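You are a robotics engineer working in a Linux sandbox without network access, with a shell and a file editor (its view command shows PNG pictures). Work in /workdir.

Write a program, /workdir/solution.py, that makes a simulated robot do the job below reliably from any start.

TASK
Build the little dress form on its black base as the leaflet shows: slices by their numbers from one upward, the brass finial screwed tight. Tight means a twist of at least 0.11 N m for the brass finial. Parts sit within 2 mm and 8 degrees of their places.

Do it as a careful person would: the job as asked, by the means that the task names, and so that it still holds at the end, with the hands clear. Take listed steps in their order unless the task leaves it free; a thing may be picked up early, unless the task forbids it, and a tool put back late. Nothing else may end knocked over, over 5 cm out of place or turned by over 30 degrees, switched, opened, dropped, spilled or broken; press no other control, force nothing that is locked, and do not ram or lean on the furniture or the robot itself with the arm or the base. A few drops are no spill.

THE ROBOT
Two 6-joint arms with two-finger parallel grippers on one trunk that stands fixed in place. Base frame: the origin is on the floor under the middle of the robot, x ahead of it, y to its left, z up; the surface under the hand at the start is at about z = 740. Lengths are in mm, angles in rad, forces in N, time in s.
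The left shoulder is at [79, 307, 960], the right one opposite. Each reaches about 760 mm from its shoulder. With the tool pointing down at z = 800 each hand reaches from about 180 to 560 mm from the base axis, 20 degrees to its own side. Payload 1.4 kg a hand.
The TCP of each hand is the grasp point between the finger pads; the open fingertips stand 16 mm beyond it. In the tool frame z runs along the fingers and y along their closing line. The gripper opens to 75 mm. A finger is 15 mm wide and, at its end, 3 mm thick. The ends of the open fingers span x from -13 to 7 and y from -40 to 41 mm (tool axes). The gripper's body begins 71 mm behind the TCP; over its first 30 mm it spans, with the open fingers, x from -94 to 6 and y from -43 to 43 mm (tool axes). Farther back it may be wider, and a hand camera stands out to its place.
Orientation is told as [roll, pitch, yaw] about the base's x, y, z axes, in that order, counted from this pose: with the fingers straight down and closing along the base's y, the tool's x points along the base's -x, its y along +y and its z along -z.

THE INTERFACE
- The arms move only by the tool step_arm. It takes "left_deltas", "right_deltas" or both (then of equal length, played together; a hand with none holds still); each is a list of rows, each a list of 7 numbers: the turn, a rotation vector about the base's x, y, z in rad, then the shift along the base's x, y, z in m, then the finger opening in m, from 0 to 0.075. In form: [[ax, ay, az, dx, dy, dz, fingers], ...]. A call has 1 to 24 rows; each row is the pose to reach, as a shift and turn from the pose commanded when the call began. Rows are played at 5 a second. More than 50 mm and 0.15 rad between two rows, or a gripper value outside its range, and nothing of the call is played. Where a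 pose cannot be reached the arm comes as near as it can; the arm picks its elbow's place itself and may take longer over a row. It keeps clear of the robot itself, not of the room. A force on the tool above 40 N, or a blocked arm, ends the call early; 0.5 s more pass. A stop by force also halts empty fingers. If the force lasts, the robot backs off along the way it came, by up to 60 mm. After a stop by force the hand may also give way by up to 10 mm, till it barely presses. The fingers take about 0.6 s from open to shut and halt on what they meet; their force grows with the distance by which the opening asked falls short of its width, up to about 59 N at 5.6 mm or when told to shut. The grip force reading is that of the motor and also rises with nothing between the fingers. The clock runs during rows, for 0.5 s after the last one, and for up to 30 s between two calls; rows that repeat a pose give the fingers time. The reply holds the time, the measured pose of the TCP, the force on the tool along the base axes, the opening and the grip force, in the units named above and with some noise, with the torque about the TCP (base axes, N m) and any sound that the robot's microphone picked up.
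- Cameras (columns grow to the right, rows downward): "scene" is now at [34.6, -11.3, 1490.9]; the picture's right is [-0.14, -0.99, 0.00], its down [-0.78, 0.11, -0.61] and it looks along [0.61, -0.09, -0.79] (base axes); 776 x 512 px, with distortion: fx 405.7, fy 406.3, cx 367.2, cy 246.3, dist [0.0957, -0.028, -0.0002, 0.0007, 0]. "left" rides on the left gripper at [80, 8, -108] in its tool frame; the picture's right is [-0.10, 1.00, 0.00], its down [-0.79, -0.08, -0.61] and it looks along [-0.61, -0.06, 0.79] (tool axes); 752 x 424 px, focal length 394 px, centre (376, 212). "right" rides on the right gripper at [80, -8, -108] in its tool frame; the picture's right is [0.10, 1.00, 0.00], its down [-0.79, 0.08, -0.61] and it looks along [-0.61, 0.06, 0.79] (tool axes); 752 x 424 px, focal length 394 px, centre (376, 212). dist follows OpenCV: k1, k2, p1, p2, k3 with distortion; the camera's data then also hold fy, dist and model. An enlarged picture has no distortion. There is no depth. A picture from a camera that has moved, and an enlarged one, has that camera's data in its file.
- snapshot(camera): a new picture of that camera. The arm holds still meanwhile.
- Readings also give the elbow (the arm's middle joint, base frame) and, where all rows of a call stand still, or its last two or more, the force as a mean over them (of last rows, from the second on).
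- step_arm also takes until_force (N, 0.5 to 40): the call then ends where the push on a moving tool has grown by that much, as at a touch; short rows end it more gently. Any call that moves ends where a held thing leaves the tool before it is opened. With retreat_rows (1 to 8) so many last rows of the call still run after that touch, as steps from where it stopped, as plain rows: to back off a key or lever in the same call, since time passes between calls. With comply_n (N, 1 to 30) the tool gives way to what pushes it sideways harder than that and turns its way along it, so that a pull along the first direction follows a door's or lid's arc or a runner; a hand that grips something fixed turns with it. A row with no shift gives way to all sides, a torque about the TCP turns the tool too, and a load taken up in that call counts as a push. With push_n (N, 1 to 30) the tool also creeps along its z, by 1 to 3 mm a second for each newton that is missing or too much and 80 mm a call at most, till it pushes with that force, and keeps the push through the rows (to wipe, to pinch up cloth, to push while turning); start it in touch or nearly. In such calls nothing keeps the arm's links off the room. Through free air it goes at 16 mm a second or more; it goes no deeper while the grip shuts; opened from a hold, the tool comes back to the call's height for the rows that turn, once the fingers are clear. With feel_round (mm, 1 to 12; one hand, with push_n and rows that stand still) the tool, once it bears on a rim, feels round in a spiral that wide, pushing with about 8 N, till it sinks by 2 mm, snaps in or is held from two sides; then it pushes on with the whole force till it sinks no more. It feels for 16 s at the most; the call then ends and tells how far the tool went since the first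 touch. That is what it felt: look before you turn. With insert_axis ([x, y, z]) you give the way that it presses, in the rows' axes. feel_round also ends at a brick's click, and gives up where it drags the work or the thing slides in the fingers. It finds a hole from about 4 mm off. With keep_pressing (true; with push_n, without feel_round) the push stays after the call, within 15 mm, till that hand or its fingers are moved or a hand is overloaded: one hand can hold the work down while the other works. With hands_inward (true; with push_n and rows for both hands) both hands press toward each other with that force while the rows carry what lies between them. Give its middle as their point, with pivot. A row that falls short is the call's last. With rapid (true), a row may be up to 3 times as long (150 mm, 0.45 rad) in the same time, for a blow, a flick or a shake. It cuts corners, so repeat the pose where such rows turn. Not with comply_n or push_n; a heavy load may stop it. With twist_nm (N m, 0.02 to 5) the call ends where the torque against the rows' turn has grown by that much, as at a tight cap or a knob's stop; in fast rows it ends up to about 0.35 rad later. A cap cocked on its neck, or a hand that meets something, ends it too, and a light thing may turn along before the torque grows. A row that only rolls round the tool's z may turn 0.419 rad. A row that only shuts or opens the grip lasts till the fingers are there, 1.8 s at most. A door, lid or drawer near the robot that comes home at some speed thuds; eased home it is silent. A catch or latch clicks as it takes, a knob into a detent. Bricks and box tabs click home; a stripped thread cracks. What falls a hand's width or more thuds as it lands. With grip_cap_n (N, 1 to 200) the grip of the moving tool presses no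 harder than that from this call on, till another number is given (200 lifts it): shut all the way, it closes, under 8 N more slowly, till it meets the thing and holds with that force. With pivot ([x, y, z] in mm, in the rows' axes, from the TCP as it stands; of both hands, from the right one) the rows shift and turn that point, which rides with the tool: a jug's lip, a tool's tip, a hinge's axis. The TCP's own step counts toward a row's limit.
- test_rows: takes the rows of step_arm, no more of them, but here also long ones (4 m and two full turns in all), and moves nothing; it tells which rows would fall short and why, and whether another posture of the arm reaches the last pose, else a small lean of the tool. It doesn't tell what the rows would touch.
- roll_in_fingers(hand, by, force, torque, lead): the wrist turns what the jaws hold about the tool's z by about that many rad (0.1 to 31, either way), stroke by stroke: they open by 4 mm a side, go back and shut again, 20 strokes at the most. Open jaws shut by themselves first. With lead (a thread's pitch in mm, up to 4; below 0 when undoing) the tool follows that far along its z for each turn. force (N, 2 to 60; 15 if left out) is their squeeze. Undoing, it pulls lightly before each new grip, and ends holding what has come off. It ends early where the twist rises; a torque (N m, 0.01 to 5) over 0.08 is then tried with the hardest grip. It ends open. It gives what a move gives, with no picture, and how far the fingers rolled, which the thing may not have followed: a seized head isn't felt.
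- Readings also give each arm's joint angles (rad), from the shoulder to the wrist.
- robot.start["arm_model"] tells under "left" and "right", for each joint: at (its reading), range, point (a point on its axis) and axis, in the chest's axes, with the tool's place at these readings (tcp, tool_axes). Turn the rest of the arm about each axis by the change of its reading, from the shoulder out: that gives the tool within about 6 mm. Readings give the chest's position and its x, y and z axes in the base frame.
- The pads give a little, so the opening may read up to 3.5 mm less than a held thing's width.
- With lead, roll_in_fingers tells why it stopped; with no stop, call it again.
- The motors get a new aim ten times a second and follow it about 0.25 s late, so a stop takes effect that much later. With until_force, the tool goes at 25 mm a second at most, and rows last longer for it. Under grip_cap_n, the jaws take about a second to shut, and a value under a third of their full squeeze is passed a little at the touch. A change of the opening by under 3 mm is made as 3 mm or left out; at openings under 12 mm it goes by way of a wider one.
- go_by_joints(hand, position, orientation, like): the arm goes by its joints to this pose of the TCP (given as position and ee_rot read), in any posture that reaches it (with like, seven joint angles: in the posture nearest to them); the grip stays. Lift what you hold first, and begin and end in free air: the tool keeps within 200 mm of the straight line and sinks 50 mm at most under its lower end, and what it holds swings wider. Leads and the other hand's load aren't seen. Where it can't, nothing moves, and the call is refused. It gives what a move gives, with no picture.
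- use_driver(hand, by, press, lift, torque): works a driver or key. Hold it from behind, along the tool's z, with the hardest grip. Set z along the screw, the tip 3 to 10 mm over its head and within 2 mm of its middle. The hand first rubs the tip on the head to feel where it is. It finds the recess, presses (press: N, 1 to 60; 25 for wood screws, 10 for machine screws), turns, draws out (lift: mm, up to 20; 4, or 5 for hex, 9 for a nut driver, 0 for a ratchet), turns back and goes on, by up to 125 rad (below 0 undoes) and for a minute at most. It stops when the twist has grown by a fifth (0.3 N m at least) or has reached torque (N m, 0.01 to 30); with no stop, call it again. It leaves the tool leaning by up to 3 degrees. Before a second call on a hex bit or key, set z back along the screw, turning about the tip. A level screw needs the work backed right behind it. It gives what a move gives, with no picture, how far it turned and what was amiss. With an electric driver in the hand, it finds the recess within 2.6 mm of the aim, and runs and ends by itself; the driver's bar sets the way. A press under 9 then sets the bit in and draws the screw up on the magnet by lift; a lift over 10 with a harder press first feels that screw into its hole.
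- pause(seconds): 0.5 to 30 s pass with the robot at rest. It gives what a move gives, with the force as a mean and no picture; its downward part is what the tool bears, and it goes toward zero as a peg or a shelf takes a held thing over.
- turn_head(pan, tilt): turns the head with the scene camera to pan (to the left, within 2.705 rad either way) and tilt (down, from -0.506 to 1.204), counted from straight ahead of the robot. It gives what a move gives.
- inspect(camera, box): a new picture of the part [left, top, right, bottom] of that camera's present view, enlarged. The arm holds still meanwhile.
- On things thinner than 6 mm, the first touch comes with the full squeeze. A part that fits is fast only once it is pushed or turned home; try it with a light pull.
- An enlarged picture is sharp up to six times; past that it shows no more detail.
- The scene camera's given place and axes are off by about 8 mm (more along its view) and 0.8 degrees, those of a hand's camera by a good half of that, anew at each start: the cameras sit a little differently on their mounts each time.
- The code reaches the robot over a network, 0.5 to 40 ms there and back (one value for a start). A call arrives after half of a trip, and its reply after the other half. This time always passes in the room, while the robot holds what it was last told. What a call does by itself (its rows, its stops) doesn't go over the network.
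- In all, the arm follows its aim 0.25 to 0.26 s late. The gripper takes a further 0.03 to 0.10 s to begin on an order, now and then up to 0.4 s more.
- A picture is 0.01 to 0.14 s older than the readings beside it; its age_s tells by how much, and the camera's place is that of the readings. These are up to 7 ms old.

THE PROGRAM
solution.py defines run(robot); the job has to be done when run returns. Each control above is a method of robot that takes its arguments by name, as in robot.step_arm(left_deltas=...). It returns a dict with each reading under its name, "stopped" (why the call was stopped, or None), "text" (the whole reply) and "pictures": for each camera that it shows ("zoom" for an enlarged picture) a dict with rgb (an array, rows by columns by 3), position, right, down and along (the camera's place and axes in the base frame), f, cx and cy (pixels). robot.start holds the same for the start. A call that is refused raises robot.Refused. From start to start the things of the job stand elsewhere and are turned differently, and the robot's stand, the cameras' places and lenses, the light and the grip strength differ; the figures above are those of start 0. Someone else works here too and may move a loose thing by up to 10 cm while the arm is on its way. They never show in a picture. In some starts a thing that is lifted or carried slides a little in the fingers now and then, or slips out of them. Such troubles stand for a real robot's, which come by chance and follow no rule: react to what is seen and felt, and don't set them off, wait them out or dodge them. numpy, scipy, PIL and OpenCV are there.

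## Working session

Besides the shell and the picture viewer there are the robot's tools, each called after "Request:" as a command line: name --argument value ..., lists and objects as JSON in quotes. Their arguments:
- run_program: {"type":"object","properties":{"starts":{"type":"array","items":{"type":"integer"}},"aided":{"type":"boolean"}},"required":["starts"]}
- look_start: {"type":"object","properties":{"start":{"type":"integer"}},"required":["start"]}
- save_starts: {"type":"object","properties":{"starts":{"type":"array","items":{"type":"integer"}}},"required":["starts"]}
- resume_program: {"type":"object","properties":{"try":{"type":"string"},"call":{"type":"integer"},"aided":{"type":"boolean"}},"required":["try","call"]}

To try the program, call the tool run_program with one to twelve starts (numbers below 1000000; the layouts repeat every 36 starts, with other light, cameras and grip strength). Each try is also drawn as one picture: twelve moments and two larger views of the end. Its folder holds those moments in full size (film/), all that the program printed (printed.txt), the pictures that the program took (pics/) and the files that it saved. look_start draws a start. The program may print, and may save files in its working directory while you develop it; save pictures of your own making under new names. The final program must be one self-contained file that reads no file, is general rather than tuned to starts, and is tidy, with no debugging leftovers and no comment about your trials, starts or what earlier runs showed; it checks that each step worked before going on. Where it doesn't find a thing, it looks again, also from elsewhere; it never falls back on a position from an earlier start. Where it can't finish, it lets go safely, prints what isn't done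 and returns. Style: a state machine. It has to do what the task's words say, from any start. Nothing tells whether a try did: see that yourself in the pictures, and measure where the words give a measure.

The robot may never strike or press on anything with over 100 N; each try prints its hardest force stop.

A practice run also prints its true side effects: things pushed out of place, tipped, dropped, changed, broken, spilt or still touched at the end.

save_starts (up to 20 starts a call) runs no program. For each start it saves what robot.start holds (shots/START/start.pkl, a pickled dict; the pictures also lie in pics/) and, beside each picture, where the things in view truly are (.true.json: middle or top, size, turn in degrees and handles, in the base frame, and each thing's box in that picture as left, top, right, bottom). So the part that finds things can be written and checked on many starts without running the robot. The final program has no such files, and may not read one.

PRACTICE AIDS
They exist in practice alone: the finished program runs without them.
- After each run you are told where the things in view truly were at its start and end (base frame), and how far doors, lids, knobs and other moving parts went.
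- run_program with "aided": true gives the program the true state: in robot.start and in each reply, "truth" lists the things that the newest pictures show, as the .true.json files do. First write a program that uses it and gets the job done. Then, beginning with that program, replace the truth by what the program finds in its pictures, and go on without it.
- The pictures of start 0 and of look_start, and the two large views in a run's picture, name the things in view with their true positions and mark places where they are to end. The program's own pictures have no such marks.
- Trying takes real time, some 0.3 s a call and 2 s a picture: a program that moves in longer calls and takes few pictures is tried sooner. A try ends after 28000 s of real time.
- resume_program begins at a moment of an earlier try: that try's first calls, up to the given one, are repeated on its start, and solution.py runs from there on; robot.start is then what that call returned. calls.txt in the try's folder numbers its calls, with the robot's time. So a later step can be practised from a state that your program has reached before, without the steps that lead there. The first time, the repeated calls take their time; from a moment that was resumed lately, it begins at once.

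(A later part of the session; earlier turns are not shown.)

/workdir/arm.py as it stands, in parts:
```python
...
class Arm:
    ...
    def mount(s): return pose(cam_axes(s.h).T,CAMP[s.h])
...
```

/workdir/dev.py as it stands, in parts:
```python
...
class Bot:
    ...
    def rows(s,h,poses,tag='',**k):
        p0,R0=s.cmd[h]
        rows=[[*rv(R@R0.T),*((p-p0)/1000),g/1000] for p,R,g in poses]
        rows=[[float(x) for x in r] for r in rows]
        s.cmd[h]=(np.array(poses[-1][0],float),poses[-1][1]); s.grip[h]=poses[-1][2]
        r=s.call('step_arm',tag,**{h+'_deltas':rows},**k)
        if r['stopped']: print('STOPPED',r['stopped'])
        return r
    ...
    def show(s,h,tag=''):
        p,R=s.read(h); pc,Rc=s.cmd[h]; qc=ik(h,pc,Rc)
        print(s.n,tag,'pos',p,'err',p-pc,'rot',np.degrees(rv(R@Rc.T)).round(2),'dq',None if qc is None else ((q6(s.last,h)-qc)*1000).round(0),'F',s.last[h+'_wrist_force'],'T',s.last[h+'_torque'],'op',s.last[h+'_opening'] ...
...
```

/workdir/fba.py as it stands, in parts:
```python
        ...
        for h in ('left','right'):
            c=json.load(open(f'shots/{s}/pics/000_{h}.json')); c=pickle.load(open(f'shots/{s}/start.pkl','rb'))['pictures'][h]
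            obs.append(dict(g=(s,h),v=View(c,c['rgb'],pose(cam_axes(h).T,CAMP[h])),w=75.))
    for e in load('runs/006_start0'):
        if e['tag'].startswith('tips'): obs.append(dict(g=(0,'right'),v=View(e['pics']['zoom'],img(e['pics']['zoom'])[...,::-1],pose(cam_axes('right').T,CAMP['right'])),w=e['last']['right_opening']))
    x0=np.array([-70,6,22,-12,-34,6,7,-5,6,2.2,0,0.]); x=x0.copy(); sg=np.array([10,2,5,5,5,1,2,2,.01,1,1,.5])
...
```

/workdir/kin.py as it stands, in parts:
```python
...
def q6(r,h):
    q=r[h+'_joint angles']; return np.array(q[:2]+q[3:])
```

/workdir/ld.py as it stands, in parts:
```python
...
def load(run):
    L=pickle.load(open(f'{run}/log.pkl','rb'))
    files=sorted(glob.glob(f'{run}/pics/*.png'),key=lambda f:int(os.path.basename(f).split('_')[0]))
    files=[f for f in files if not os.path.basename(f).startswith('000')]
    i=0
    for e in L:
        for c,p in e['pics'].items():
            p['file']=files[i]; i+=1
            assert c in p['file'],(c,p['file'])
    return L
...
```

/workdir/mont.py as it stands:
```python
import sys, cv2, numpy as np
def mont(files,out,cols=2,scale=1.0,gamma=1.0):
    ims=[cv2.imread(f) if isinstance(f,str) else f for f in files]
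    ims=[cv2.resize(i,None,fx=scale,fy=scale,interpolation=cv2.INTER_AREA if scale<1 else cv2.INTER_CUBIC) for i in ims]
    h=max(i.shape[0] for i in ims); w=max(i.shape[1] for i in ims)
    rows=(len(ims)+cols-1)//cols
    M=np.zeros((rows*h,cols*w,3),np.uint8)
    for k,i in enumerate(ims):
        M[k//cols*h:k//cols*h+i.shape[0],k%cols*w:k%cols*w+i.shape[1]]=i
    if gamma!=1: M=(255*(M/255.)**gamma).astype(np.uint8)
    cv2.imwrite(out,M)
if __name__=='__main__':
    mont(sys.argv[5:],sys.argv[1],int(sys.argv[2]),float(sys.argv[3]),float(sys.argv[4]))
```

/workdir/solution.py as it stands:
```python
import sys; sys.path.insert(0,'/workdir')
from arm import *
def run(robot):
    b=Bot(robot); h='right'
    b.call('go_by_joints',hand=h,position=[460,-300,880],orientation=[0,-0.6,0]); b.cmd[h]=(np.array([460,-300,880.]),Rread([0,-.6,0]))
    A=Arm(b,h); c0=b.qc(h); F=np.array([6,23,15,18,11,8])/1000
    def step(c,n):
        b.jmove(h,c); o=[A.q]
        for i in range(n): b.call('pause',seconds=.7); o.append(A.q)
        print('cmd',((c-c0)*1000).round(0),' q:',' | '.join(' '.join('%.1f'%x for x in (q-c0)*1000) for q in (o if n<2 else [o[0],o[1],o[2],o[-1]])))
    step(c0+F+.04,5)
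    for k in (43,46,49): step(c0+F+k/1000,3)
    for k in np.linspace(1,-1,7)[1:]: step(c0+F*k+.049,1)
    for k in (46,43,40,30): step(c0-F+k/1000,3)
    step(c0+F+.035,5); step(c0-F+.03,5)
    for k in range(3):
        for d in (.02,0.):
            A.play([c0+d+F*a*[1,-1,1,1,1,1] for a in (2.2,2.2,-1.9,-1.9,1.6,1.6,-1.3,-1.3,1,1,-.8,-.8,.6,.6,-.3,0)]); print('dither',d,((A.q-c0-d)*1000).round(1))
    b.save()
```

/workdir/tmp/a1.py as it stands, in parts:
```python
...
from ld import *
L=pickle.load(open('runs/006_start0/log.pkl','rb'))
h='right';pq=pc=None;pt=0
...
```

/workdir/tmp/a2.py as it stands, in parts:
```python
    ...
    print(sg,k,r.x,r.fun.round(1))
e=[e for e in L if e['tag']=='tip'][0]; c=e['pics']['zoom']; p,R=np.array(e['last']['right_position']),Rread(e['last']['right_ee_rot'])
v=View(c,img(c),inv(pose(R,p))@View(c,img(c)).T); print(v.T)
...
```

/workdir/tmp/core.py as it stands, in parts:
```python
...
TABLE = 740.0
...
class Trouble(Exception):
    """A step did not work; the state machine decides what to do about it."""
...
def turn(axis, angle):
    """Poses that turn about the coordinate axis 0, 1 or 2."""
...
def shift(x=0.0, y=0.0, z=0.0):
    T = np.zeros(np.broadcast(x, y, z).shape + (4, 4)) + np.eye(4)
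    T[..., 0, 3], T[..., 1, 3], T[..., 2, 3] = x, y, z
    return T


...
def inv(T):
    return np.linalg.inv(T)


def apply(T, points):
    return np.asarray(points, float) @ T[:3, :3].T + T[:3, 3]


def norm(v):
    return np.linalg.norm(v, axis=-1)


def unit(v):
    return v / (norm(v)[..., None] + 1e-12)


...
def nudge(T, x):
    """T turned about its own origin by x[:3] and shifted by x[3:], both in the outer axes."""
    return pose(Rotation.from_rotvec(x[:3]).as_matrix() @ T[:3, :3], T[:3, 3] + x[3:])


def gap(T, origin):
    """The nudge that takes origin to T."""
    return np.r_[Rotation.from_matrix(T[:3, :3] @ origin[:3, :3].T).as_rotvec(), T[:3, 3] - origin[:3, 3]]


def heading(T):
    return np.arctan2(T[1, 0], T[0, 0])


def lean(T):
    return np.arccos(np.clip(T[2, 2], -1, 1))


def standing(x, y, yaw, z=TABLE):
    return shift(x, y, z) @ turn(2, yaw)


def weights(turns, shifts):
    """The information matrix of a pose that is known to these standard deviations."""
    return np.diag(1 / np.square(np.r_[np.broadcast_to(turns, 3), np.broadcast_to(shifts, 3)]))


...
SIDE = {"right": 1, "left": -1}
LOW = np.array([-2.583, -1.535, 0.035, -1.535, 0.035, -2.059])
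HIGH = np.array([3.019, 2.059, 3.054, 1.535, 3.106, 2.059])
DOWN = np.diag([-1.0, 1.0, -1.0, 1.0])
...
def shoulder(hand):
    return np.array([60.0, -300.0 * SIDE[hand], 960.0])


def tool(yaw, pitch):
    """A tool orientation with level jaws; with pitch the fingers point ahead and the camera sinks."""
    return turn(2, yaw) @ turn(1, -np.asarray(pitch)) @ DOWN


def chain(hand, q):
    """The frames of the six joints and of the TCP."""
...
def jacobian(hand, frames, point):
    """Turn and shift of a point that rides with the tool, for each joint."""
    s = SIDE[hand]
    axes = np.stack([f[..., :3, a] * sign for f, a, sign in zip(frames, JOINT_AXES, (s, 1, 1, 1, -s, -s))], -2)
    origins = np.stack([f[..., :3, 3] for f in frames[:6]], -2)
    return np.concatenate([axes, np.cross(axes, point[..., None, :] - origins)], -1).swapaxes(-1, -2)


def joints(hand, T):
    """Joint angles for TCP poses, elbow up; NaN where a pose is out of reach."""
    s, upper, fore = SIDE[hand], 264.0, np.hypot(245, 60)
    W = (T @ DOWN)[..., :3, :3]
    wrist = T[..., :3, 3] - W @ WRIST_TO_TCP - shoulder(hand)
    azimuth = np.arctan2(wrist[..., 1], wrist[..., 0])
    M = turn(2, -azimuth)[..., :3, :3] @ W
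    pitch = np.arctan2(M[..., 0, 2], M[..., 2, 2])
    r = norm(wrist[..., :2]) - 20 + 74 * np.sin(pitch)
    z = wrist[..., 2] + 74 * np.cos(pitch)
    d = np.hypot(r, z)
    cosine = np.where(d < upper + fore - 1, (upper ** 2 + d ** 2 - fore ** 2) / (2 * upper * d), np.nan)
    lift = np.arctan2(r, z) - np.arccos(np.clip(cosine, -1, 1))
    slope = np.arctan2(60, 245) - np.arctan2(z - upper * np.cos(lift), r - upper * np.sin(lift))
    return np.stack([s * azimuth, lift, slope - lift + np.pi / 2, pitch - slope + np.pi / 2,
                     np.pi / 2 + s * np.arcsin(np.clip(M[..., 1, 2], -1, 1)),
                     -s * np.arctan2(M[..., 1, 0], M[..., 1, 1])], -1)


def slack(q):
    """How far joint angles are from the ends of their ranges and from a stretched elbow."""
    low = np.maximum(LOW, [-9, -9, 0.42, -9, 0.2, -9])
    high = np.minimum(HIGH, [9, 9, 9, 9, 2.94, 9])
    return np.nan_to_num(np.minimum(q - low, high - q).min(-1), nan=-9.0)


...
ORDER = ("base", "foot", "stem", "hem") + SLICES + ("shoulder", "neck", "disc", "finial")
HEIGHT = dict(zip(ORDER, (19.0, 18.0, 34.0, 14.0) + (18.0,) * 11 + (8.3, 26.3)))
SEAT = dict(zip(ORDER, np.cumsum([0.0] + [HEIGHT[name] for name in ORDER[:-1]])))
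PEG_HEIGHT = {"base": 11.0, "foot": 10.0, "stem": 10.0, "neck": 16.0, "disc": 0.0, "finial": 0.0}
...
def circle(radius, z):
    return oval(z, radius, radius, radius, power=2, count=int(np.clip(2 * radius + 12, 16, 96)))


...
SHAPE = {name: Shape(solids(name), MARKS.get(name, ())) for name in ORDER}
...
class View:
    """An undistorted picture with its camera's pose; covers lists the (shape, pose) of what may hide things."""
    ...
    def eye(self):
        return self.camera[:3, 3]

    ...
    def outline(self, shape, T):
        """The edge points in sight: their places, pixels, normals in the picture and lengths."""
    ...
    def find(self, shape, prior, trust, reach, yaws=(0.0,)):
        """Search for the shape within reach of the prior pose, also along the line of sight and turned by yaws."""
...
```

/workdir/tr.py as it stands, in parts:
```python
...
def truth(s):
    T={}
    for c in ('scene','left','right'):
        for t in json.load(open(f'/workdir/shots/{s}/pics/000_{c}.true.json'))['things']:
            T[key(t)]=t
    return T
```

```bash
cd /workdir; cat > src/d_arm.py <<'E'
# ---------------------------------------------------------------- one arm: friction, calibration, camera

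STICK = np.array([[-6, -24, -15, -19, -11, -8], [5, 21, 10, 14, 10, 7]]) / 1000  # lead a joint needs to move
SUBSETS = np.array(list(itertools.product((0, 1), repeat=6)), float)
MODEL_SPREAD = np.r_[0.02, 0.04, 0.04, 0.045, 0.03, 0.03, 3e-5, 4e-5, 1.5e-4, 1.5e-4, [0.01] * 3, [10.0] * 3]


def camera_pose(picture):
    return pose(np.array([picture["right"], picture["down"], picture["along"]]).T, picture["position"])


def zoom_box(picture, camera, point, radius):
    """The part of a camera's picture that holds a ball, in the picture's own proportions."""
    size = np.array(picture["rgb"].shape[1::-1])
    local = apply(inv(camera), point)
    slope = local[:2] / max(local[2], 20.0)
    square = slope @ slope
    k1, k2 = picture.get("dist", (0, 0))[:2]
    pixel = slope * (1 + k1 * square + k2 * square ** 2) * picture["f"] + [picture["cx"], picture["cy"]]
    half = size / 2 * np.clip(2 * picture["f"] * radius / max(local[2], 20.0) / size[1], 1 / 6, 0.99)
    pixel = np.clip(pixel, half, size - half)
    return [int(v) for v in (*(pixel - half), *(pixel + half))]


class Arm:
    """Moves in joint space, leads each joint by its friction and learns how its readings differ from the truth."""

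    def __init__(self, robot, hand, readings):
        self.robot, self.hand, self.readings = robot, hand, readings
        self.lens = robot.start["pictures"][hand]
        self.mount = inv(self.read) @ camera_pose(self.lens)
        self.errors, self.doubt = np.zeros(16), np.diag(MODEL_SPREAD ** 2)
        self.command, self.opening = self.q, 75.0
        self.load = None  # the name of the held part and its pose in the tool frame

    @property
    def read(self):
        roll, pitch, yaw = self.readings[self.hand + "_ee_rot"]
        return shift(*self.readings[self.hand + "_position"]) @ turn(2, yaw) @ turn(1, pitch) @ turn(0, roll) @ DOWN

    @property
    def q(self):
        q = joints(self.hand, self.read)
        return np.delete(self.readings[self.hand + "_joint angles"], 2) if np.isnan(q).any() else q

    @property
    def pose(self):
        return self.model(self.q)

    @property
    def width(self):
        return self.readings[self.hand + "_opening"]

    def bend(self, q, errors):
        """What each joint's true angle exceeds its reading by: an offset and the sag under the hand's weight."""
        frames = chain(self.hand, q)
        lever = jacobian(self.hand, frames, frames[5][..., :3, 3] - 60 * frames[5][..., :3, 2])[..., 5, :]
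        return errors[:6] + np.r_[0, errors[6:10], 0] * lever

    def stand(self, errors):
        at = shift(*shoulder(self.hand))
        return nudge(at, errors[10:]) @ inv(at)

    def frames(self, q, errors=None):
        errors = self.errors if errors is None else errors
        stand = self.stand(errors)
        return [stand @ frame for frame in chain(self.hand, q + self.bend(q, errors))]

    def model(self, q, errors=None):
        return self.frames(q, errors)[-1]

    def solve(self, T):
        q = joints(self.hand, inv(self.stand(self.errors)) @ T)
        return q - self.bend(q - self.bend(q, self.errors), self.errors)

    def sensitivity(self, T):
        """How the seen pose of a thing at T changes with each error of the model."""
        q = self.q
        local = inv(self.model(q)) @ T
        return np.array([gap(self.model(q, self.errors + step) @ local, T) / step.sum()
                         for step in np.diag(MODEL_SPREAD / 50)]).T

    def learn(self, fit, expected, spread):
        """Correct the model by a thing that was expected at a pose with this covariance; returns its pose anew."""
        local, shared = inv(self.pose) @ fit.pose, self.doubt @ self.sensitivity(expected).T
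        trust = inv(spread)
        self.errors = self.errors - shared @ trust @ gap(fit.pose, expected)
        self.doubt = self.doubt - shared @ (trust - trust @ inv(trust + fit.information / 4) @ trust) @ shared.T
        self.doubt += np.diag(MODEL_SPREAD / 100) ** 2
        return self.pose @ local

    def call(self, control, **arguments):
        reply = getattr(self.robot, control)(**arguments)
        self.readings.update(reply)
        return reply

    def jump(self, q):
        """Go by joints; this also tells the program anew which pose the arm is commanded to."""
        T = chain(self.hand, q)[-1]
        angles = Rotation.from_matrix((T @ DOWN)[:3, :3]).as_euler("xyz")
        self.call("go_by_joints", hand=self.hand, position=T[:3, 3].tolist(), orientation=angles.tolist(),
                  like=np.insert(q, 2, 0).tolist())
        self.command = q

    def rows(self, commands):
        origin = chain(self.hand, self.command)[-1]
        return [(np.r_[gap(T, origin), self.opening] / [1, 1, 1, 1000, 1000, 1000, 1000]).tolist()
                for T in chain(self.hand, np.array(commands))[-1]]

    def play(self, commands, hold=0):
        """Send joint commands as rows, cut to the length that a row may have."""
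        steps, last = [], self.command
        for q in np.clip(commands, LOW + 0.004, HIGH - 0.004):
            change = gap(chain(self.hand, q)[-1], chain(self.hand, last)[-1])
            count = int(max(norm(change[:3]) / 0.125, norm(change[3:]) / 42, abs(q - last).max() / 0.14)) + 1
            steps += list(np.linspace(last, q, count + 1)[1:])
            last = q
        steps += [last] * hold
        for first in range(0, len(steps), 24):
            batch = steps[first:first + 24]
            reply = self.call("step_arm", **{self.hand + "_deltas": self.rows(batch)})
            self.command = batch[-1]
            if reply["stopped"] or "out of reach" in reply["text"]:
                self.jump(self.q)
                raise Trouble(f"the {self.hand} arm was stopped: {reply['stopped'] or 'a pose was out of reach'}")

    def follow(self, path, hold=0):
        """Move through joint waypoints."""
        anchor, lead, commands = self.q, self.command - self.q, []
        for q in path:
            moves = abs(q - anchor) > 0.0015
            lead = np.where(moves, np.where(q > anchor, STICK[1], STICK[0]) * 1.15, lead)
            anchor = np.where(moves, q, anchor)
            commands.append(anchor + lead)
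        self.play(commands, hold)

    def line(self, T, step=15.0):
        """Joint waypoints along the straight way to pose T."""
        start = self.pose
        change = gap(T, start)
        count = int(max(norm(change[3:]) / step, norm(change[:3]) / (step / 200))) + 1
        path = self.solve(np.array([nudge(start, change * k / count) for k in range(1, count + 1)]))
        if np.isnan(path).any() or (path < LOW).any() or (path > HIGH).any():
            raise Trouble(f"the {self.hand} arm cannot go straight there")
        return path

    def correct(self, change, point, scale):
        """Nudge the tool about a point with those joints that do so most surely; scale weighs the six errors."""
        q = self.q
        lead = self.command - q
        J = jacobian(self.hand, chain(self.hand, q), point) * scale[:, None]
        options = J * SUBSETS[:, None, :]
        moves = np.linalg.solve(options.swapaxes(1, 2) @ options + 1e-3 * np.eye(6),
                                ((change * scale) @ options)[..., None])[..., 0]
        edge = np.where(moves > 0, STICK[1], STICK[0])
        ready = lead / edge > 0.75
        noise = (np.where(ready, 0.0012, 0.0022) * SUBSETS) ** 2 + (0.1 * moves) ** 2
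        best = (norm(moves @ J.T - change * scale) ** 2 + noise @ (J ** 2).sum(0)).argmin()
        if not best:
            return False
        lead = np.where(lead / edge[best] > 1, lead - (lead - edge[best]) * 0.2, edge[best])
        self.play([np.where(SUBSETS[best] > 0, q + moves[best] + lead, self.command)], hold=1)
        return True

    def settle(self, T, within, offset=np.eye(4), upright=1.0, tries=6):
        """Bring the frame at offset from the TCP to pose T; upright weighs the error in height."""
        scale = np.array([40, 40, 25, 1, 1, upright])
        for remaining in range(tries, -1, -1):
            now = self.pose @ offset
            change = gap(T, now)
            if norm(change * scale) < within or not remaining or not self.correct(change, now[:3, 3], scale):
                return norm(change * scale)

    def glide(self, T, step=15.0, hold=0):
        self.follow(self.line(T, step), hold)

    def jaws(self, opening):
        self.opening = float(opening)
        self.play([self.command], hold=1)

    def look(self, point=None, radius=60.0):
        """A picture of the hand's camera, enlarged about a ball if one is given."""
        camera = self.pose @ self.mount
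        if point is None:
            picture = self.robot.snapshot(camera=self.hand)["pictures"][self.hand]
        else:
            box = zoom_box(self.lens, camera, point, radius)
            picture = self.robot.inspect(camera=self.hand, box=box)["pictures"]["zoom"]
        covers = [(fingers(self.width), self.pose)]
        if self.load:
            covers.append((SHAPE[self.load[0]], self.pose @ self.load[1]))
        return View(picture, camera, covers)

    def find_fingers(self):
        """Learn where the camera sits on the hand from where it sees the fingers."""
        view = self.look(self.pose[:3, 3], 55)
        fit = view.find(view.covers[0][0], self.pose, weights(0.004, 5), 16)
        if fit.quality > 0.5:
            self.mount = inv(fit.pose) @ view.camera
        return fit.quality > 0.5


E
cat > build.py <<'E'
import sys,glob
# usage: build.py [experiment.py]  -> solution.py (with dev logging), build.py final -> clean
src=''.join(open(f).read() for f in sorted(glob.glob('/workdir/src/*.py')))
open('/workdir/tmp/core.py','w').write(src)
a=sys.argv[1] if len(sys.argv)>1 else ''
if a=='final': open('/workdir/solution.py','w').write(src.rstrip()+'\n')
elif a!='core': open('/workdir/solution.py','w').write(src+(open(a).read() if a else '')+open('/workdir/devtail.py').read())
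E
cat > devtail.py <<'E'

# ---- dev tail
import pickle as _pk, time as _tm, traceback as _tb
np.set_printoptions(precision=2,suppress=True,linewidth=200)
LOG=[]; FITS=[]; STATE=dict(n=0,pic=0,clock=0.,truth=None)
class _Rec:
    def __init__(s,r): s.r=r; s.start=r.start; s.Refused=r.Refused
    def __getattr__(s,name):
        def f(**k):
            r=getattr(s.r,name)(**k); STATE['n']+=1; STATE['clock']=r.get('clock',STATE['clock'])
            for p in r.get('pictures',{}).values(): STATE['pic']+=1; p['pic']=STATE['pic']
            if 'truth' in r and r['truth']: STATE['truth']=r['truth']
            LOG.append(dict(n=STATE['n'],name=name,args=k,r={a:b for a,b in r.items() if a!='pictures'},pics={c:{a:b for a,b in p.items() if a!='rgb'} for c,p in r.get('pictures',{}).items()}))
            for l in r.get('text','').split('\n'):
                if any(w in l for w in ('sound','heard','click','thud','crack','reach','stopped','microph')): say('TEXT',l)
            return r
        return f
_out=open('dev.txt','w')
def say(*a): print('%d|%d|%.0f'%(STATE['n'],STATE['pic'],STATE['clock']),*a,file=_out,flush=True)
_vi=View.__init__
def _init(s,picture,*a,**k): _vi(s,picture,*a,**k); s.pic=picture.get('pic',0)
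View.__init__=_init
def _name(shape): return next((k for k,v in SHAPE.items() if v is shape),getattr(shape,'name','fingers'))
def _wrap(fn):
    def g(s,shape,*a,**k):
        STATE['depth']=STATE.get('depth',0)+1
        try: r=fn(s,shape,*a,**k)
        finally: STATE['depth']-=1
        if not STATE['depth']: FITS.append(dict(pic=s.pic,name=_name(shape),pose=r.pose,q=r.quality,info=r.information,length=r.length,camera=s.camera,f=s.f,c=s.centre,px=s.outline(shape,r.pose)[1].astype(np.float32),covers=[(_name(c),T) for c,T in s.covers],width=STATE.get('width'),args=a))
        return r
    return g
View.fit=_wrap(View.fit); View.find=_wrap(View.find)
_fg=fingers
def fingers(w): STATE['width']=w; return _fg(w)
_run=run
def run(robot):
    t=_tm.time()
    try: _run(_Rec(robot))
    except Exception: say(_tb.format_exc()); print('CRASH',_tb.format_exc()[-700:])
    finally: _pk.dump((LOG,FITS),open('log.pkl','wb')); say('real',round(_tm.time()-t),'cpu',round(_tm.process_time()))
E
cat > show.py <<'E'
"""show.py run pic [pic..] -> tmp/m1.png with fit overlays"""
import sys,glob,pickle,cv2,os,numpy as np
from mont import mont
def rundir(a): return sorted(glob.glob(f'/workdir/runs/{a}*'))[-1] if not os.path.isdir(a) else a
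def files(d): return [None]+[f for f in sorted(glob.glob(d+'/pics/*.png'),key=lambda f:int(os.path.basename(f).split('_')[0])) if not os.path.basename(f).startswith('000')]
if __name__=='__main__':
    d=rundir(sys.argv[1]); L,F=pickle.load(open(d+'/log.pkl','rb')); fs=files(d); ims=[]
    A=[a for a in sys.argv[2:] if '=' not in a]; O=dict(a.split('=') for a in sys.argv[2:] if '=' in a)
    for a in A:
        n=int(a.rstrip('r')); im=cv2.imread(fs[n]); im=(255*(im/255.)**float(O.get('g',.8))).astype(np.uint8); y=0; txt=[]
        last={f['name']:f for f in F if f['pic']==n}
        for i,f in enumerate(last.values()):
            col=[(0,0,255),(0,255,0),(255,0,255),(0,255,255),(255,80,0)][i%5]
            if not a.endswith('r'):
                for u in f['px']: cv2.circle(im,tuple(np.round(u*16).astype(int).tolist()),12,col,-1,cv2.LINE_AA,4)
            txt.append(('%s %.2f'%(f['name'],f['q']),col))
        if im.shape[1]==752: im=im[::-1,::-1].copy()
        for t,col in [(str(n),(255,255,255))]+txt[:6]: y+=22; cv2.putText(im,t,(5,y),0,.7,(0,0,0),4); cv2.putText(im,t,(5,y),0,.7,col,2)
        ims.append(im)
    cols=int(O.get('c',2 if len(ims)<=6 else 3)); mont(ims,'/workdir/tmp/m1.png',cols,float(O.get('s',.8 if cols<=2 else .6)))
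E
mkdir -p exp; cat > exp/common.py <<'E'
_SL={(87,56):1,(87,57):2,(86,57):3,(81,54):4,(67,44):5,(70,45):6,(76,53):7,(79,55):8,(87,52):9}
_NM={'bun foot':'foot','turned stem':'stem','hem plate':'hem','shoulder piece':'shoulder','form neck':'neck','neck disc':'disc','brass finial':'finial','form base':'base'}
def true_things(truth):
    out={}
    for t in truth:
        k='slice %d'%_SL.get((int(t['size'][0]),int(t['size'][1])),0) if t['name']=='form slice' else _NM.get(t['name'])
        y=np.radians(t['yaw']); X=standing(*t['centre'][:2],y,t['foot_top_z'][0])
        if k=='finial': X=shift(z=10.6)@X@turn(2,np.pi/2)@turn(1,np.pi/2)@shift(z=-13.5)
        out[k]=X@shift(y={'slice 7':2.7,'slice 8':2.7,'slice 9':2.5}.get(k,0))
    return out
def peg_grip(name,yaw,pitch,off=0.):
    T=tool(yaw,pitch); back=4.5*(1/np.tan(pitch)-np.tan(pitch))/2
    T[:3,3]=np.array([-back*np.cos(yaw),-back*np.sin(yaw),HEIGHT[name]+1.0])-apply(T,[6,0,16])
    return T
def sight(arm,name,X,rad=None,start=None):
    J=arm.sensitivity(X); S=J@arm.doubt@J.T+inv(weights([.006,.006,.03],[1.5,1.5,.8])); reach=3*np.sqrt(np.diag(S)[3:].max())
    v=arm.look(apply(X,SHAPE[name].middle),SHAPE[name].radius+min(reach,60))
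    f=v.find(SHAPE[name],X,inv(S),min(reach,35)); d=gap(f.pose,X)
    Y=arm.learn(f,X,S) if f.quality>.5 else X
    say('sight',name,'q %.2f reach %.0f'%(f.quality,reach),np.degrees(d[:3]),d[3:],'after',gap(Y,X)[3:])
    return Y
def travel(arm,T):
    q=arm.solve(T); assert slack(q)>0,(q,); arm.follow(np.linspace(arm.q,q,int(abs(q-arm.q).max()/.08)+2)[1:])
def pick(arm,name,X,G,far=(70,22)):
    arm.opening=36.
    for i,d in enumerate(far):
        T=shift(z=d)@(X if i==0 else Y)@G@shift(z=-d*.3)
        travel(arm,T) if i==0 else arm.glide(T)
        Y=sight(arm,name,X)
    arm.glide(shift(z=3)@Y@G,8); say('settle',arm.settle(Y@G,1.0),gap(Y@G,arm.pose)[3:])
    arm.jaws(0); say('width',arm.width); H=inv(arm.pose)@Y
    arm.glide(shift(z=45)@arm.pose); arm.load=name,H
    v=arm.look(apply(arm.pose@H,SHAPE[name].middle),SHAPE[name].radius); f=v.find(SHAPE[name],arm.pose@H,weights(.06,2.5),5)
    arm.load=name,inv(arm.pose)@f.pose; d=gap(inv(H)@arm.load[1],np.eye(4)); say('inhand q %.2f'%f.quality,np.degrees(d[:3]),d[3:])
def both(arm,low,L):
    name,H=arm.load; X=arm.pose@H
    v=arm.look(X[:3,3],max(SHAPE[name].radius,SHAPE[low].radius)+10)
    f=v.fit(SHAPE[name],X,X,weights(.01,.5),(.8,.5,.35,.35)); arm.load=name,inv(arm.pose)@f.pose; v.covers[-1]=SHAPE[name],f.pose
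    g=v.find(SHAPE[low],L,weights([.006,.006,.02],1.5),5); d=gap(inv(g.pose@shift(z=HEIGHT[low]))@f.pose,np.eye(4)); e=gap(g.pose,L)
    say('both q %.2f %.2f len %.0f'%(f.quality,g.quality,g.length),'rel',np.degrees(d[:3]),d[3:],'low moved',e[3:],'held moved',gap(f.pose,X)[3:],'F',arm.readings[arm.hand+'_wrist_force'])
    return g.pose
def place(arm,low,B):
    name,H=arm.load; top=shift(z=HEIGHT[low]); peg=PEG_HEIGHT.get(low,9)
    arm.glide(shift(z=max(0,(B@top)[2,3]+50-(arm.pose@H)[2,3]))@arm.pose,30)
    travel(arm,B@top@shift(z=50)@inv(H)); T=B@top@shift(z=peg+8)@inv(H)
    arm.glide(shift(*(-50*unit(T[:3,2]*[1,1,0])))@T); L=sight(arm,low,B)
    arm.glide(L@top@shift(z=peg+5)@inv(H)); L=both(arm,low,L)
    for i in range(2):
        say('settle',arm.settle(L@top@shift(z=peg+1.5),.5,arm.load[1],.4)); L=both(arm,low,L)
    for z in (peg-3,0,-6):
        arm.glide(L@top@shift(z=z)@inv(arm.load[1]),3,hold=1); L=both(arm,low,L)
    arm.jaws(30); H=arm.load[1]; arm.load=None; X=L@top
    arm.glide(shift(z=15)@arm.pose@shift(z=-30)); v=arm.look(X[:3,3],60)
    f=v.find(SHAPE[name],X,weights(.03,3),9); v.covers.append((SHAPE[name],f.pose)); g=v.find(SHAPE[low],L,weights(.01,2),5); d=gap(inv(g.pose@top)@f.pose,np.eye(4))
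    say('placed q %.2f %.2f'%(f.quality,g.quality),np.degrees(d[:3]),d[3:],[(t['name'],t['centre'],t['yaw'],t['tilt']) for t in STATE['truth'] or [] if norm(np.array(t['centre'][:2])-B[:2,3])<30])
    arm.glide(shift(z=40)@arm.pose)
def choose(arm,name,X,D):
    best=[]
    for yaw in (0,np.pi):
        for p in np.radians([30,35,40,45]):
            G=peg_grip(name,yaw,p); best.append((min(slack(arm.solve(shift(z=z)@A@G)) for A in (X,D) for z in (0,60)),yaw,p))
    s,yaw,p=max(best); say('grip',name,s,yaw,p); return peg_grip(name,yaw,p) if s>.05 else None
E
cat > exp/e1.py <<'E'
exec(open('/workdir/exp/common.py').read())
def run(robot):
    rd=dict(robot.start); R,L=Arm(robot,'right',rd),Arm(robot,'left',rd)
    W=true_things(robot.start['truth']); W['base']=B=standing(495,-140,-np.pi/2)
    for a in (R,L):
        a.jump(joints(a.hand,shift(330,-330*SIDE[a.hand],900)@tool(0,.4))); m=a.mount; say(a.find_fingers(),gap(a.mount,m)[3:])
    for name,a in (('foot',L),('stem',R),('hem',R),('slice 1',R),('slice 2',R)):
        low=ORDER[ORDER.index(name)-1]; G=choose(a,name,W[name],B@shift(z=SEAT[name]))
        if G is None: break
        pick(a,name,W[name],G); place(a,low,B@shift(z=SEAT[low]))
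        if a is L: travel(a,shift(330,330,900)@tool(0,.4))
E
python3 build.py exp/e1.py; cd tmp; python3 - <<'E'
from core import *
exec(open('/workdir/exp/common.py').read())
import pickle
class R: start=pickle.load(open('/workdir/shots/0/start.pkl','rb'))
import json
W=true_things(json.load(open('/workdir/shots/0/pics/000_scene.true.json'))['things']); B=standing(495,-140,-np.pi/2); say=print
for n in ORDER[1:14]:
  if n in W:
    for h in SIDE: print(h,end=' '); choose(Arm(R,h,dict(R.start)),n,W[n],B@shift(z=SEAT[n]))
print(Arm(R,'right',dict(R.start)).mount.round(3))
E
```

```text
right grip foot -0.04754788153409195 0 0.5235987755982988
left grip foot -0.0869777169180379 0 0.7853981633974483
right grip stem -9.0 3.141592653589793 0.7853981633974483
left grip stem -9.0 3.141592653589793 0.7853981633974483
right grip hem -9.0 3.141592653589793 0.7853981633974483
left grip hem -9.0 3.141592653589793 0.7853981633974483
right grip slice 1 0.36443547923370034 3.141592653589793 0.5235987755982988
left grip slice 1 -9.0 3.141592653589793 0.7853981633974483
right grip slice 2 0.40465480813106613 3.141592653589793 0.7853981633974483
left grip slice 2 -9.0 3.141592653589793 0.7853981633974483
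right grip slice 3 -0.3145653448023067 3.141592653589793 0.5235987755982988
left grip slice 3 -9.0 3.141592653589793 0.7853981633974483
right grip slice 4 -9.0 3.141592653589793 0.7853981633974483
left grip slice 4 -9.0 3.141592653589793 0.7853981633974483
right grip slice 5 0.17909978105705737 3.141592653589793 0.7853981633974483
left grip slice 5 -9.0 3.141592653589793 0.7853981633974483
right grip slice 6 -9.0 3.141592653589793 0.7853981633974483
left grip slice 6 -9.0 3.141592653589793 0.7853981633974483
right grip slice 7 -9.0 3.141592653589793 0.7853981633974483
left grip slice 7 -9.0 3.141592653589793 0.7853981633974483
right grip slice 8 -0.15424581184336983 3.141592653589793 0.7853981633974483
left grip slice 8 -9.0 3.141592653589793 0.7853981633974483
right grip slice 9 -9.0 3.141592653589793 0.7853981633974483
left grip slice 9 -9.0 3.141592653589793 0.7853981633974483
right grip shoulder -9.0 3.141592653589793 0.7853981633974483
left grip shoulder -9.0 3.141592653589793 0.7853981633974483
[[ 9.80000e-02 -7.87000e-01 -6.09000e-01  8.09400e+01]
 [ 9.95000e-01  7.70000e-02  6.00000e-02 -7.43600e+00]
 [-1.00000e-03 -6.12000e-01  7.91000e-01 -1.07903e+02]
 [ 0.00000e+00  0.00000e+00  0.00000e+00  1.00000e+00]]
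```

```bash
cd /workdir/tmp; python3 - <<'E'
from core import *
exec(open('/workdir/exp/common.py').read())
Y=np.radians(np.arange(-180,180,10))
print(' '*27+''.join('%-9d'%y for y in range(-180,180,90)))
for b in ((495,-140),(395,-90),(530,-60)):
  for h in SIDE:
    for z in (777,900,1010):
      for p in (10,30,45,60):
        if p==60 and z<800: continue
        T=np.array([shift(*b,z+12)@tool(y,np.radians(p))@shift(z=-16) for y in Y]); s=np.minimum(slack(joints(h,T)),slack(joints(h,shift(z=30)@T)))
        print('%s %-5s %4d %2d '%(b,h,z,p)+'   '+''.join('#' if v>.1 else '+' if v>0 else '.' for v in s))
E
```

```text
                           -180     -90      0        90       
(495, -140) right  777 10    .........#######################....
(495, -140) right  777 30    ..........#####################.....
(495, -140) right  777 45    ...........###################......
(495, -140) right  900 10    ..............+++++++++++++.........
(495, -140) right  900 30    ............+###############+.......
(495, -140) right  900 45    ............+###############+.......
(495, -140) right  900 60    .............###############........
(495, -140) right 1010 10    ....................................
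(495, -140) right 1010 30    ................+#######+...........
(495, -140) right 1010 45    ..............+###########+.........
(495, -140) right 1010 60    ..............#############.........
(495, -140) left   777 10    ....................................
(495, -140) left   777 30    ....................................
(495, -140) left   777 45    .........##########.................
(495, -140) left   900 10    ....................................
(495, -140) left   900 30    ....................................
(495, -140) left   900 45    ...........######...................
(495, -140) left   900 60    .........##########.................
(495, -140) left  1010 10    ....................................
(495, -140) left  1010 30    ....................................
(495, -140) left  1010 45    ....................................
(495, -140) left  1010 60    ..........#######+..................
(395, -90) right  777 10    ..........#######################+..
(395, -90) right  777 30    ...........#####################....
(395, -90) right  777 45    ............###################.....
(395, -90) right  900 10    ..........#######################+..
(395, -90) right  900 30    ............+##################.....
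(395, -90) right  900 45    .............#################+.....
(395, -90) right  900 60    ..............################......
(395, -90) right 1010 10    ....................................
(395, -90) right 1010 30    ................###########+........
(395, -90) right 1010 45    ...............#############+.......
(395, -90) right 1010 60    ...............#############+.......
(395, -90) left   777 10    ..+#####################+...........
(395, -90) left   777 30    .....#################+.............
(395, -90) left   777 45    .....#################..............
(395, -90) left   900 10    ....................................
(395, -90) left   900 30    .......#############................
(395, -90) left   900 45    ......###############...............
(395, -90) left   900 60    ......###############...............
(395, -90) left  1010 10    ....................................
(395, -90) left  1010 30    ....................................
(395, -90) left  1010 45    .........#########+.................
(395, -90) left  1010 60    .......#############................
(530, -60) right  777 10    ....................................
(530, -60) right  777 30    .............################.......
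(530, -60) right  777 45    .............################.......
(530, -60) right  900 10    ....................................
(530, -60) right  900 30    ................##########+.........
(530, -60) right  900 45    ..............##############........
(530, -60) right  900 60    ..............##############........
(530, -60) right 1010 10    ....................................
(530, -60) right 1010 30    ....................................
(530, -60) right 1010 45    .................#########..........
(530, -60) right 1010 60    ...............############.........
(530, -60) left   777 10    ....................................
(530, -60) left   777 30    ...........#######+.................
(530, -60) left   777 45    .........############...............
(530, -60) left   900 10    ....................................
(530, -60) left   900 30    ....................................
(530, -60) left   900 45    ..........#########.................
(530, -60) left   900 60    .........############...............
(530, -60) left  1010 10    ....................................
(530, -60) left  1010 30    ....................................
(530, -60) left  1010 45    ....................................
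(530, -60) left  1010 60    ..........#########.................
```

```bash
cd /workdir
cat > src/e_plan.py <<'E'
# ---------------------------------------------------------------- grips, obstacles and ways

PITCHES = np.radians([28, 34, 40, 46, 52, 56])
BACK_OFF = 80.0  # how far the hand stands back along its fingers before and after a grip
TRUNK = np.array([[-300.0, -470.0, 760.0], [165.0, 470.0, 900.0]])
FINGER_BALLS = np.array([[0, 1, 11, 7], [-2, 3, -2, 10], [-16, 3, -8, 9], [-6, 7, -22, 15], [-30, 5, -24, 13],
                         [-8, 13, -48, 19], [-42, 12, -48, 20], [-74, 12, -56, 20]], float)
HAND_BALLS = np.array([[-16, -24, -84, 27], [-16, 24, -84, 27], [-72, -24, -84, 27], [-72, 24, -84, 27],
                       [-44, 0, -118, 38], [-44, 0, -166, 48], [22, 0, -108, 14], [52, 0, -112, 12]], float)


@dataclass
class Grip:
    pose: np.ndarray  # of the TCP in the part's frame
    width: float
    cost: float

    @property
    def opening(self):
        return min(self.width + 22, 75.0)


def pinch(point, yaw, pitch, depth):
    """The tool pose whose fingertips cover a point and reach depth below it."""
    T = tool(yaw, pitch)
    ahead = depth * (1 / np.tan(pitch) - np.tan(pitch)) / 2
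    corner = np.array(point) - [ahead * np.cos(yaw), ahead * np.sin(yaw), depth]
    return shift(*corner - apply(T, [6, 0, 16])) @ T


def grips(name):
    """Keyed parts are taken by the peg, face to face or slanted face to far corner; round ones by their wall."""
    if name in ("neck", "disc"):
        height, depth, width = (10.0, 6.0, 30.0) if name == "neck" else (5.0, 4.0, 32.0)
        holds = [((0, 0, height), yaw, depth, width, 0.0) for yaw in np.radians(np.arange(0, 360, 15))]
    else:
        height, slant = HEIGHT[name] + 5.0, np.radians(20.5)
        holds = [((0, 0, height), yaw, 4.2, 12.0, 0.6) for yaw in (0, np.pi)]
        holds += [((-1.4 * side, 2.2, height), yaw - side * slant, 4.2, 21.5, 0.0)
                  for side in (-1, 1) for yaw in (-np.pi / 2, np.pi / 2)]
    return [Grip(pinch(point, yaw, pitch, depth), width, cost + 8 * (pitch - 0.66) ** 2)
            for point, yaw, depth, width, cost in holds for pitch in PITCHES]


def part_balls(name, T):
    """Balls of (x, y, z, radius) that cover a part."""
    shape = SHAPE[name]
    half = np.ptp(shape.points, axis=0) / 2
    radius = max(half[1], half[2]) + 2
    reach = max(half[0] - half[1], 0)
    return np.array([[*apply(T, shape.middle + [x, 0, 0]), radius] for x in ({-reach, 0, reach})])


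def part_posts(name, T):
    """Upright cylinders of (x, y, radius, top) that cover a part."""
    shape = SHAPE[name]
    top = apply(T, shape.points)[:, 2].max()
    if lean(T) > 0.3:
        return [[*apply(T, shape.middle)[:2], shape.radius, top]]
    half = np.ptp(shape.points, axis=0) / 2
    reach = max(half[0] - half[1], 0)
    posts = [[*apply(T, shape.middle + [x, 0, 0])[:2], half[1] + 1, T[2, 3] + HEIGHT[name]] for x in {-reach, 0, reach}]
    return posts + [[T[0, 3], T[1, 3], 4.0 if name == "neck" else 13.0, top]]


class Room:
    """What stands where, and the room that this leaves to the arms."""

    def __init__(self):
        self.base = None
        self.loose = {}  # poses of the parts that lie on the table
        self.doubt = {}  # of those poses, in mm
        self.built = 1  # how many parts of ORDER stand, the base among them
        self.fixtures = np.zeros((0, 4))
        self.spots = np.zeros((0, 2))  # places on the table top that are far enough from its edges

    def seat(self, name):
        return self.base @ shift(z=SEAT[name])

    def posts(self, without=(), built=None):
        things = [(name, T) for name, T in self.loose.items() if name not in without]
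        things += [(name, self.seat(name)) for name in ORDER[:built or self.built] if name not in without]
        return np.concatenate([self.fixtures] + [part_posts(name, T) for name, T in things])

    @staticmethod
    def clearance(arm, Q, posts, opening, load=None, tips=True):
        """The least distance from the arm and its load to anything, for each row of joint angles."""
        jaws = np.concatenate([(FINGER_BALLS[0 if tips else 3:] + [0, opening / 2, 0, 0]) * [1, s, 1, 1] for s in (1, -1)])
        balls = np.concatenate([jaws, HAND_BALLS, [[84, -8 * SIDE[arm.hand], -113, 20]]]
                               + ([part_balls(*load)] if load else []))
        frames = arm.frames(np.atleast_2d(Q))
        centres = balls[:, :3] @ frames[6][:, :3, :3].swapaxes(1, 2) + frames[6][:, None, :3, 3]
        forearm = np.array([[245, 0, 60], [185, 0, 60], [125, 0, 60], [65, 0, 55]], float)
        centres = np.concatenate([centres, forearm @ frames[2][:, :3, :3].swapaxes(1, 2) + frames[2][:, None, :3, 3]], 1)
        radii = np.r_[balls[:, 3], 52, 45, 45, 50]
        aside = np.hypot(centres[..., :1] - posts[:, 0], centres[..., 1:2] - posts[:, 1]) - posts[:, 2]
        above = centres[..., 2:] - posts[:, 3]
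        things = np.hypot(np.maximum(aside, 0), np.maximum(above, 0)).min(-1)
        trunk = norm(np.maximum(np.maximum(TRUNK[0] - centres, centres - TRUNK[1]), 0))
        column = norm(centres[..., :2] - shoulder(arm.hand)[:2]) - 90
        nearest = np.minimum(np.minimum(things, centres[..., 2] - TABLE), np.minimum(trunk, column))
        return np.nan_to_num((nearest - radii).min(-1), nan=-99.0)

    def route(self, arm, goal):
        """Joint waypoints from where the arm is to the goal, by way of up to two free poses."""
        posts, start = self.posts(), arm.q

        def leg(a, b):
            return np.linspace(a, b, int((abs(b - a) * [1.5, 1.5, 1.2, 1, 1, 1]).max() / 0.05) + 2)

        def clear(a, b):
            Q = leg(a, b)
            away = np.minimum(norm(Q - start), norm(Q - goal))
            return (self.clearance(arm, Q, posts, arm.opening, arm.load) > np.minimum(ends + 60 * away, wanted)).all()

        ends = min(self.clearance(arm, [start, goal], posts, arm.opening, arm.load).min() - 2, 20)
        random = np.random.default_rng(0)
        pool = np.concatenate([(start + (goal - start) * random.random((600, 1)) + random.normal(0, spread, (600, 6)))
                               for spread in (0.15, 0.3, 0.5)])
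        pool = pool[slack(pool) > 0.08]
        pool = pool[(arm.model(pool)[:, 2, 2] < 0.1) & (self.clearance(arm, pool, posts, arm.opening, arm.load) > 30)]
        pool = pool[np.argsort(norm(pool - start) + norm(pool - goal))]
        for wanted in (28, 14):
            stops = [] if clear(start, goal) else None
            firsts, lasts = [], []
            for q in pool[:0 if stops == [] else 400]:
                first, last = clear(start, q), clear(q, goal)
                if first and last:
                    stops = [q]
                    break
                firsts += [q] * int(first)
                lasts += [q] * int(last)
            if stops is None:
                stops = next(([a, b] for a in firsts[:15] for b in lasts[:15] if clear(a, b)), None)
            if stops is not None:
                corners = [start] + stops + [goal]
                return np.concatenate([leg(a, b)[::-2][::-1] for a, b in zip(corners, corners[1:])])
        raise Trouble(f"no free way for the {arm.hand} arm")

    def grip_costs(self, arm, T, options, posts, rise=35.0):
        """For each grip, how awkward it is to take or leave a part at T; infinite where it cannot be done."""
        at = T @ np.array([grip.pose for grip in options])
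        Q = arm.solve(np.stack([at, at @ shift(z=-BACK_OFF / 2), at @ shift(z=-BACK_OFF), shift(z=rise) @ at], 1))
        spare = np.minimum(slack(Q).min(1), slack(Q[:, 0]) - 0.02)
        costs = np.full(len(options), np.inf)
        for i in np.nonzero(spare > 0.06)[0]:
            room = self.clearance(arm, Q[i], posts, options[i].opening, tips=False).min()
            if room > 5:
                costs[i] = options[i].cost + 4 * max(0.3 - spare[i], 0) + max(22 - room, 0) / 12
        return costs

    def seat_costs(self, arm, name, options):
        return self.grip_costs(arm, self.seat(name), options, self.posts([name], ORDER.index(name)), rise=45)

    def free_spots(self, name):
        """Places where a part can be put down in any direction, and how much room is left round it."""
        posts = self.posts([name])
        room = (norm(self.spots[:, None] - posts[:, :2]) - posts[:, 2]).min(1) - SHAPE[name].radius
        return self.spots[room > 10], room[room > 10]

    def direct_move(self, arms, name):
        """The best (cost, arm, grip, None) that takes a part straight from the table to its seat."""
        options, best = grips(name), None
        for arm in arms:
            taking = self.grip_costs(arm, self.loose[name], options, self.posts([name]))
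            seating = self.seat_costs(arm, name, options)
            costs = taking + seating
            if np.isfinite(costs).any() and (best is None or costs.min() < best[0]):
                best = costs.min(), arm, options[costs.argmin()], None
        return best

    def staging_move(self, arms, name):
        """The best (cost, arm, grip, pose) that puts a part down where a second grip can take it to its seat."""
        options, posts = grips(name), self.posts([name])
        later = self.posts([name], ORDER.index(name))
        spots, room = self.free_spots(name)
        yaws = np.radians(np.arange(0, 360, 15))
        places = (shift(spots[:, :1], spots[:, 1:], TABLE) @ turn(2, yaws)).reshape(-1, 4, 4)
        crowded = np.repeat(np.maximum(50 - room, 0) / 40, len(yaws))

        def shortlist(costs):
            ranked = sorted(((cost, a, i) for a in range(len(arms)) for i, cost in enumerate(costs(arms[a]))))
            picked = {}
            for cost, a, i in ranked:
                if np.isfinite(cost) and len(picked) < 8:
                    picked.setdefault((a, i // len(PITCHES)), (cost, arms[a], options[i]))
            return [(cost + 4 * np.maximum(0.5 - slack(joints(arm.hand, places @ grip.pose)), 0), cost, arm, grip)
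                    for cost, arm, grip in picked.values()]

        firsts = shortlist(lambda arm: self.grip_costs(arm, self.loose[name], options, posts))
        seconds = shortlist(lambda arm: self.seat_costs(arm, name, options))
        if not (firsts and seconds and len(places)):
            return None
        carry = norm(places[:, :2, 3] - self.loose[name][:2, 3]) / 600
        guess = crowded + carry + np.min([f[0] for f in firsts], 0) + np.min([s[0] for s in seconds], 0)
        best = None
        for tried, k in enumerate(np.argsort(guess)[:400]):
            if best and (tried > 60 or guess[k] > best[0]):
                break
            first = min(((cost + self.grip_costs(arm, places[k], [grip], posts)[0], i)
                         for i, (_, cost, arm, grip) in enumerate(firsts)))
            second = min(cost + self.grip_costs(arm, places[k], [grip], later)[0] for _, cost, arm, grip in seconds)
            cost = first[0] + second + crowded[k] + carry[k]
            if np.isfinite(cost) and (best is None or cost < best[0]):
                best = (cost,) + firsts[first[1]][2:] + (places[k],)
        return best


E
cat > tplan.py <<'E'
import sys,time,pickle,json; sys.path.insert(0,'/workdir/tmp')
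from core import *
exec(open('/workdir/exp/common.py').read())
BASES={0:(495,-140),6:(495,-140),7:(395,-90)}
def world(s):
    class R: start=pickle.load(open(f'/workdir/shots/{s}/start.pkl','rb'))
    W={}
    for c in ('scene','left','right'): W.update(true_things(json.load(open(f'/workdir/shots/{s}/pics/000_{c}.true.json'))['things']))
    return R,W
if __name__=='__main__':
  for s in BASES:
    R,W=world(s); W.pop('base',0); room=Room(); b=BASES[s]; room.base=standing(*b,-np.pi/2); room.loose=W
    room.fixtures=np.array([[b[0]+260,b[1]+y,10,990] for y in range(-140,200,20)],float)
    room.spots=np.array([[b[0]+x,b[1]+y] for x in range(-130,200,30) for y in range(-420,500,30)],float)
    arms=[Arm(R,h,dict(R.start)) for h in SIDE]
    for n in ORDER[1:-1]:
        if n in W:
            t=time.time(); m=room.direct_move(arms,n); txt=''
            f=lambda m:'%s %.1f yaw %.0f pitch %.0f'%(m[1].hand,m[0],np.degrees(heading(m[2].pose@DOWN)),np.degrees(lean(m[2].pose@DOWN)))
            if not m:
                m=room.staging_move(arms,n)
                if m: txt='STAGE '+f(m)+' -> %s '%m[3][:2,3]; W[n]=m[3]; m=room.direct_move(arms,n)
            print(s,n,txt,m and f(m),'%.1fs'%(time.time()-t)); W.pop(n)
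        room.built+=1
E
python3 build.py core; python3 tplan.py
```

```text
0 foot STAGE right 1.3 yaw 0 pitch 40 -> [365. 190.]  right 0.0 yaw 70 pitch 40 0.4s
0 stem STAGE right 0.4 yaw -110 pitch 40 -> [ 575. -260.]  right 0.1 yaw 110 pitch 34 0.1s
0 hem  left 0.5 yaw 70 pitch 46 0.0s
0 slice 1  right 0.1 yaw 70 pitch 34 0.0s
0 slice 2  right 0.1 yaw 70 pitch 34 0.0s
0 slice 3 STAGE right 2.1 yaw 110 pitch 52 -> [ 455. -440.]  right 0.0 yaw 70 pitch 40 0.4s
0 slice 4  left 4.3 yaw 0 pitch 56 0.0s
0 slice 5  right 0.3 yaw 70 pitch 40 0.0s
0 slice 6  right 1.3 yaw 70 pitch 46 0.0s
0 slice 7 STAGE right 2.0 yaw 70 pitch 52 -> [ 665. -440.]  right 0.0 yaw 70 pitch 40 0.3s
0 slice 8  right 0.0 yaw 70 pitch 40 0.0s
0 slice 9 STAGE left 1.6 yaw 0 pitch 40 -> [395. -20.]  right 0.0 yaw 70 pitch 40 0.3s
0 shoulder STAGE left 1.3 yaw -70 pitch 28 -> [365. 250.]  right 0.2 yaw 70 pitch 40 0.3s
0 neck  right 0.1 yaw 150 pitch 40 0.1s
0 disc  right 0.9 yaw 75 pitch 40 0.1s
6 foot STAGE left 0.1 yaw -70 pitch 40 -> [395. 130.]  right 0.0 yaw 70 pitch 40 0.2s
6 stem STAGE right 1.3 yaw 0 pitch 40 -> [ 665. -290.]  right 0.0 yaw 70 pitch 40 0.3s
6 hem  left 0.4 yaw 70 pitch 40 0.0s
6 slice 1  right 0.1 yaw 70 pitch 34 0.0s
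6 slice 2  right 0.2 yaw 70 pitch 34 0.0s
6 slice 3  right 0.5 yaw 70 pitch 28 0.0s
6 slice 4  right 1.3 yaw 70 pitch 40 0.0s
6 slice 5 STAGE right 0.2 yaw -70 pitch 40 -> [ 485. -350.]  right 0.0 yaw 70 pitch 40 0.2s
6 slice 6  left 1.4 yaw 70 pitch 52 0.0s
6 slice 8 STAGE left 0.1 yaw -70 pitch 40 -> [515.  40.]  right 0.0 yaw 70 pitch 40 0.2s
6 slice 9 STAGE right 2.0 yaw 0 pitch 34 -> [ 425. -290.]  right 0.6 yaw 110 pitch 28 0.3s
6 shoulder STAGE left 0.4 yaw -70 pitch 40 -> [485. 160.]  right 0.2 yaw 70 pitch 40 0.1s
6 neck  right 0.1 yaw 150 pitch 40 0.1s
6 disc STAGE left 0.6 yaw 135 pitch 40 -> [395. 220.]  right 0.5 yaw 150 pitch 40 0.4s
7 foot  right 0.0 yaw 70 pitch 40 0.0s
7 stem  right 0.6 yaw 70 pitch 28 0.0s
7 hem  right 2.2 yaw 180 pitch 28 0.0s
7 slice 1  right 1.2 yaw 180 pitch 40 0.0s
7 slice 2 STAGE left 0.7 yaw -110 pitch 40 -> [295.  60.]  right 0.5 yaw 70 pitch 28 0.4s
7 slice 3  left 3.3 yaw 70 pitch 56 0.0s
7 slice 4 STAGE left 0.3 yaw 110 pitch 40 -> [565. 300.]  left 0.0 yaw 70 pitch 40 0.1s
7 slice 5 STAGE right 1.3 yaw -110 pitch 46 -> [295.  90.]  left 0.0 yaw 70 pitch 40 0.3s
7 slice 6  left 0.0 yaw 70 pitch 40 0.0s
7 slice 8  left 0.0 yaw 70 pitch 40 0.0s
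7 slice 9  None 0.1s
7 shoulder  None 0.1s
7 neck STAGE right 2.4 yaw 45 pitch 34 -> [ 355. -240.]  left 0.0 yaw 60 pitch 40 0.5s
7 disc  left 1.5 yaw 75 pitch 46 0.1s
```

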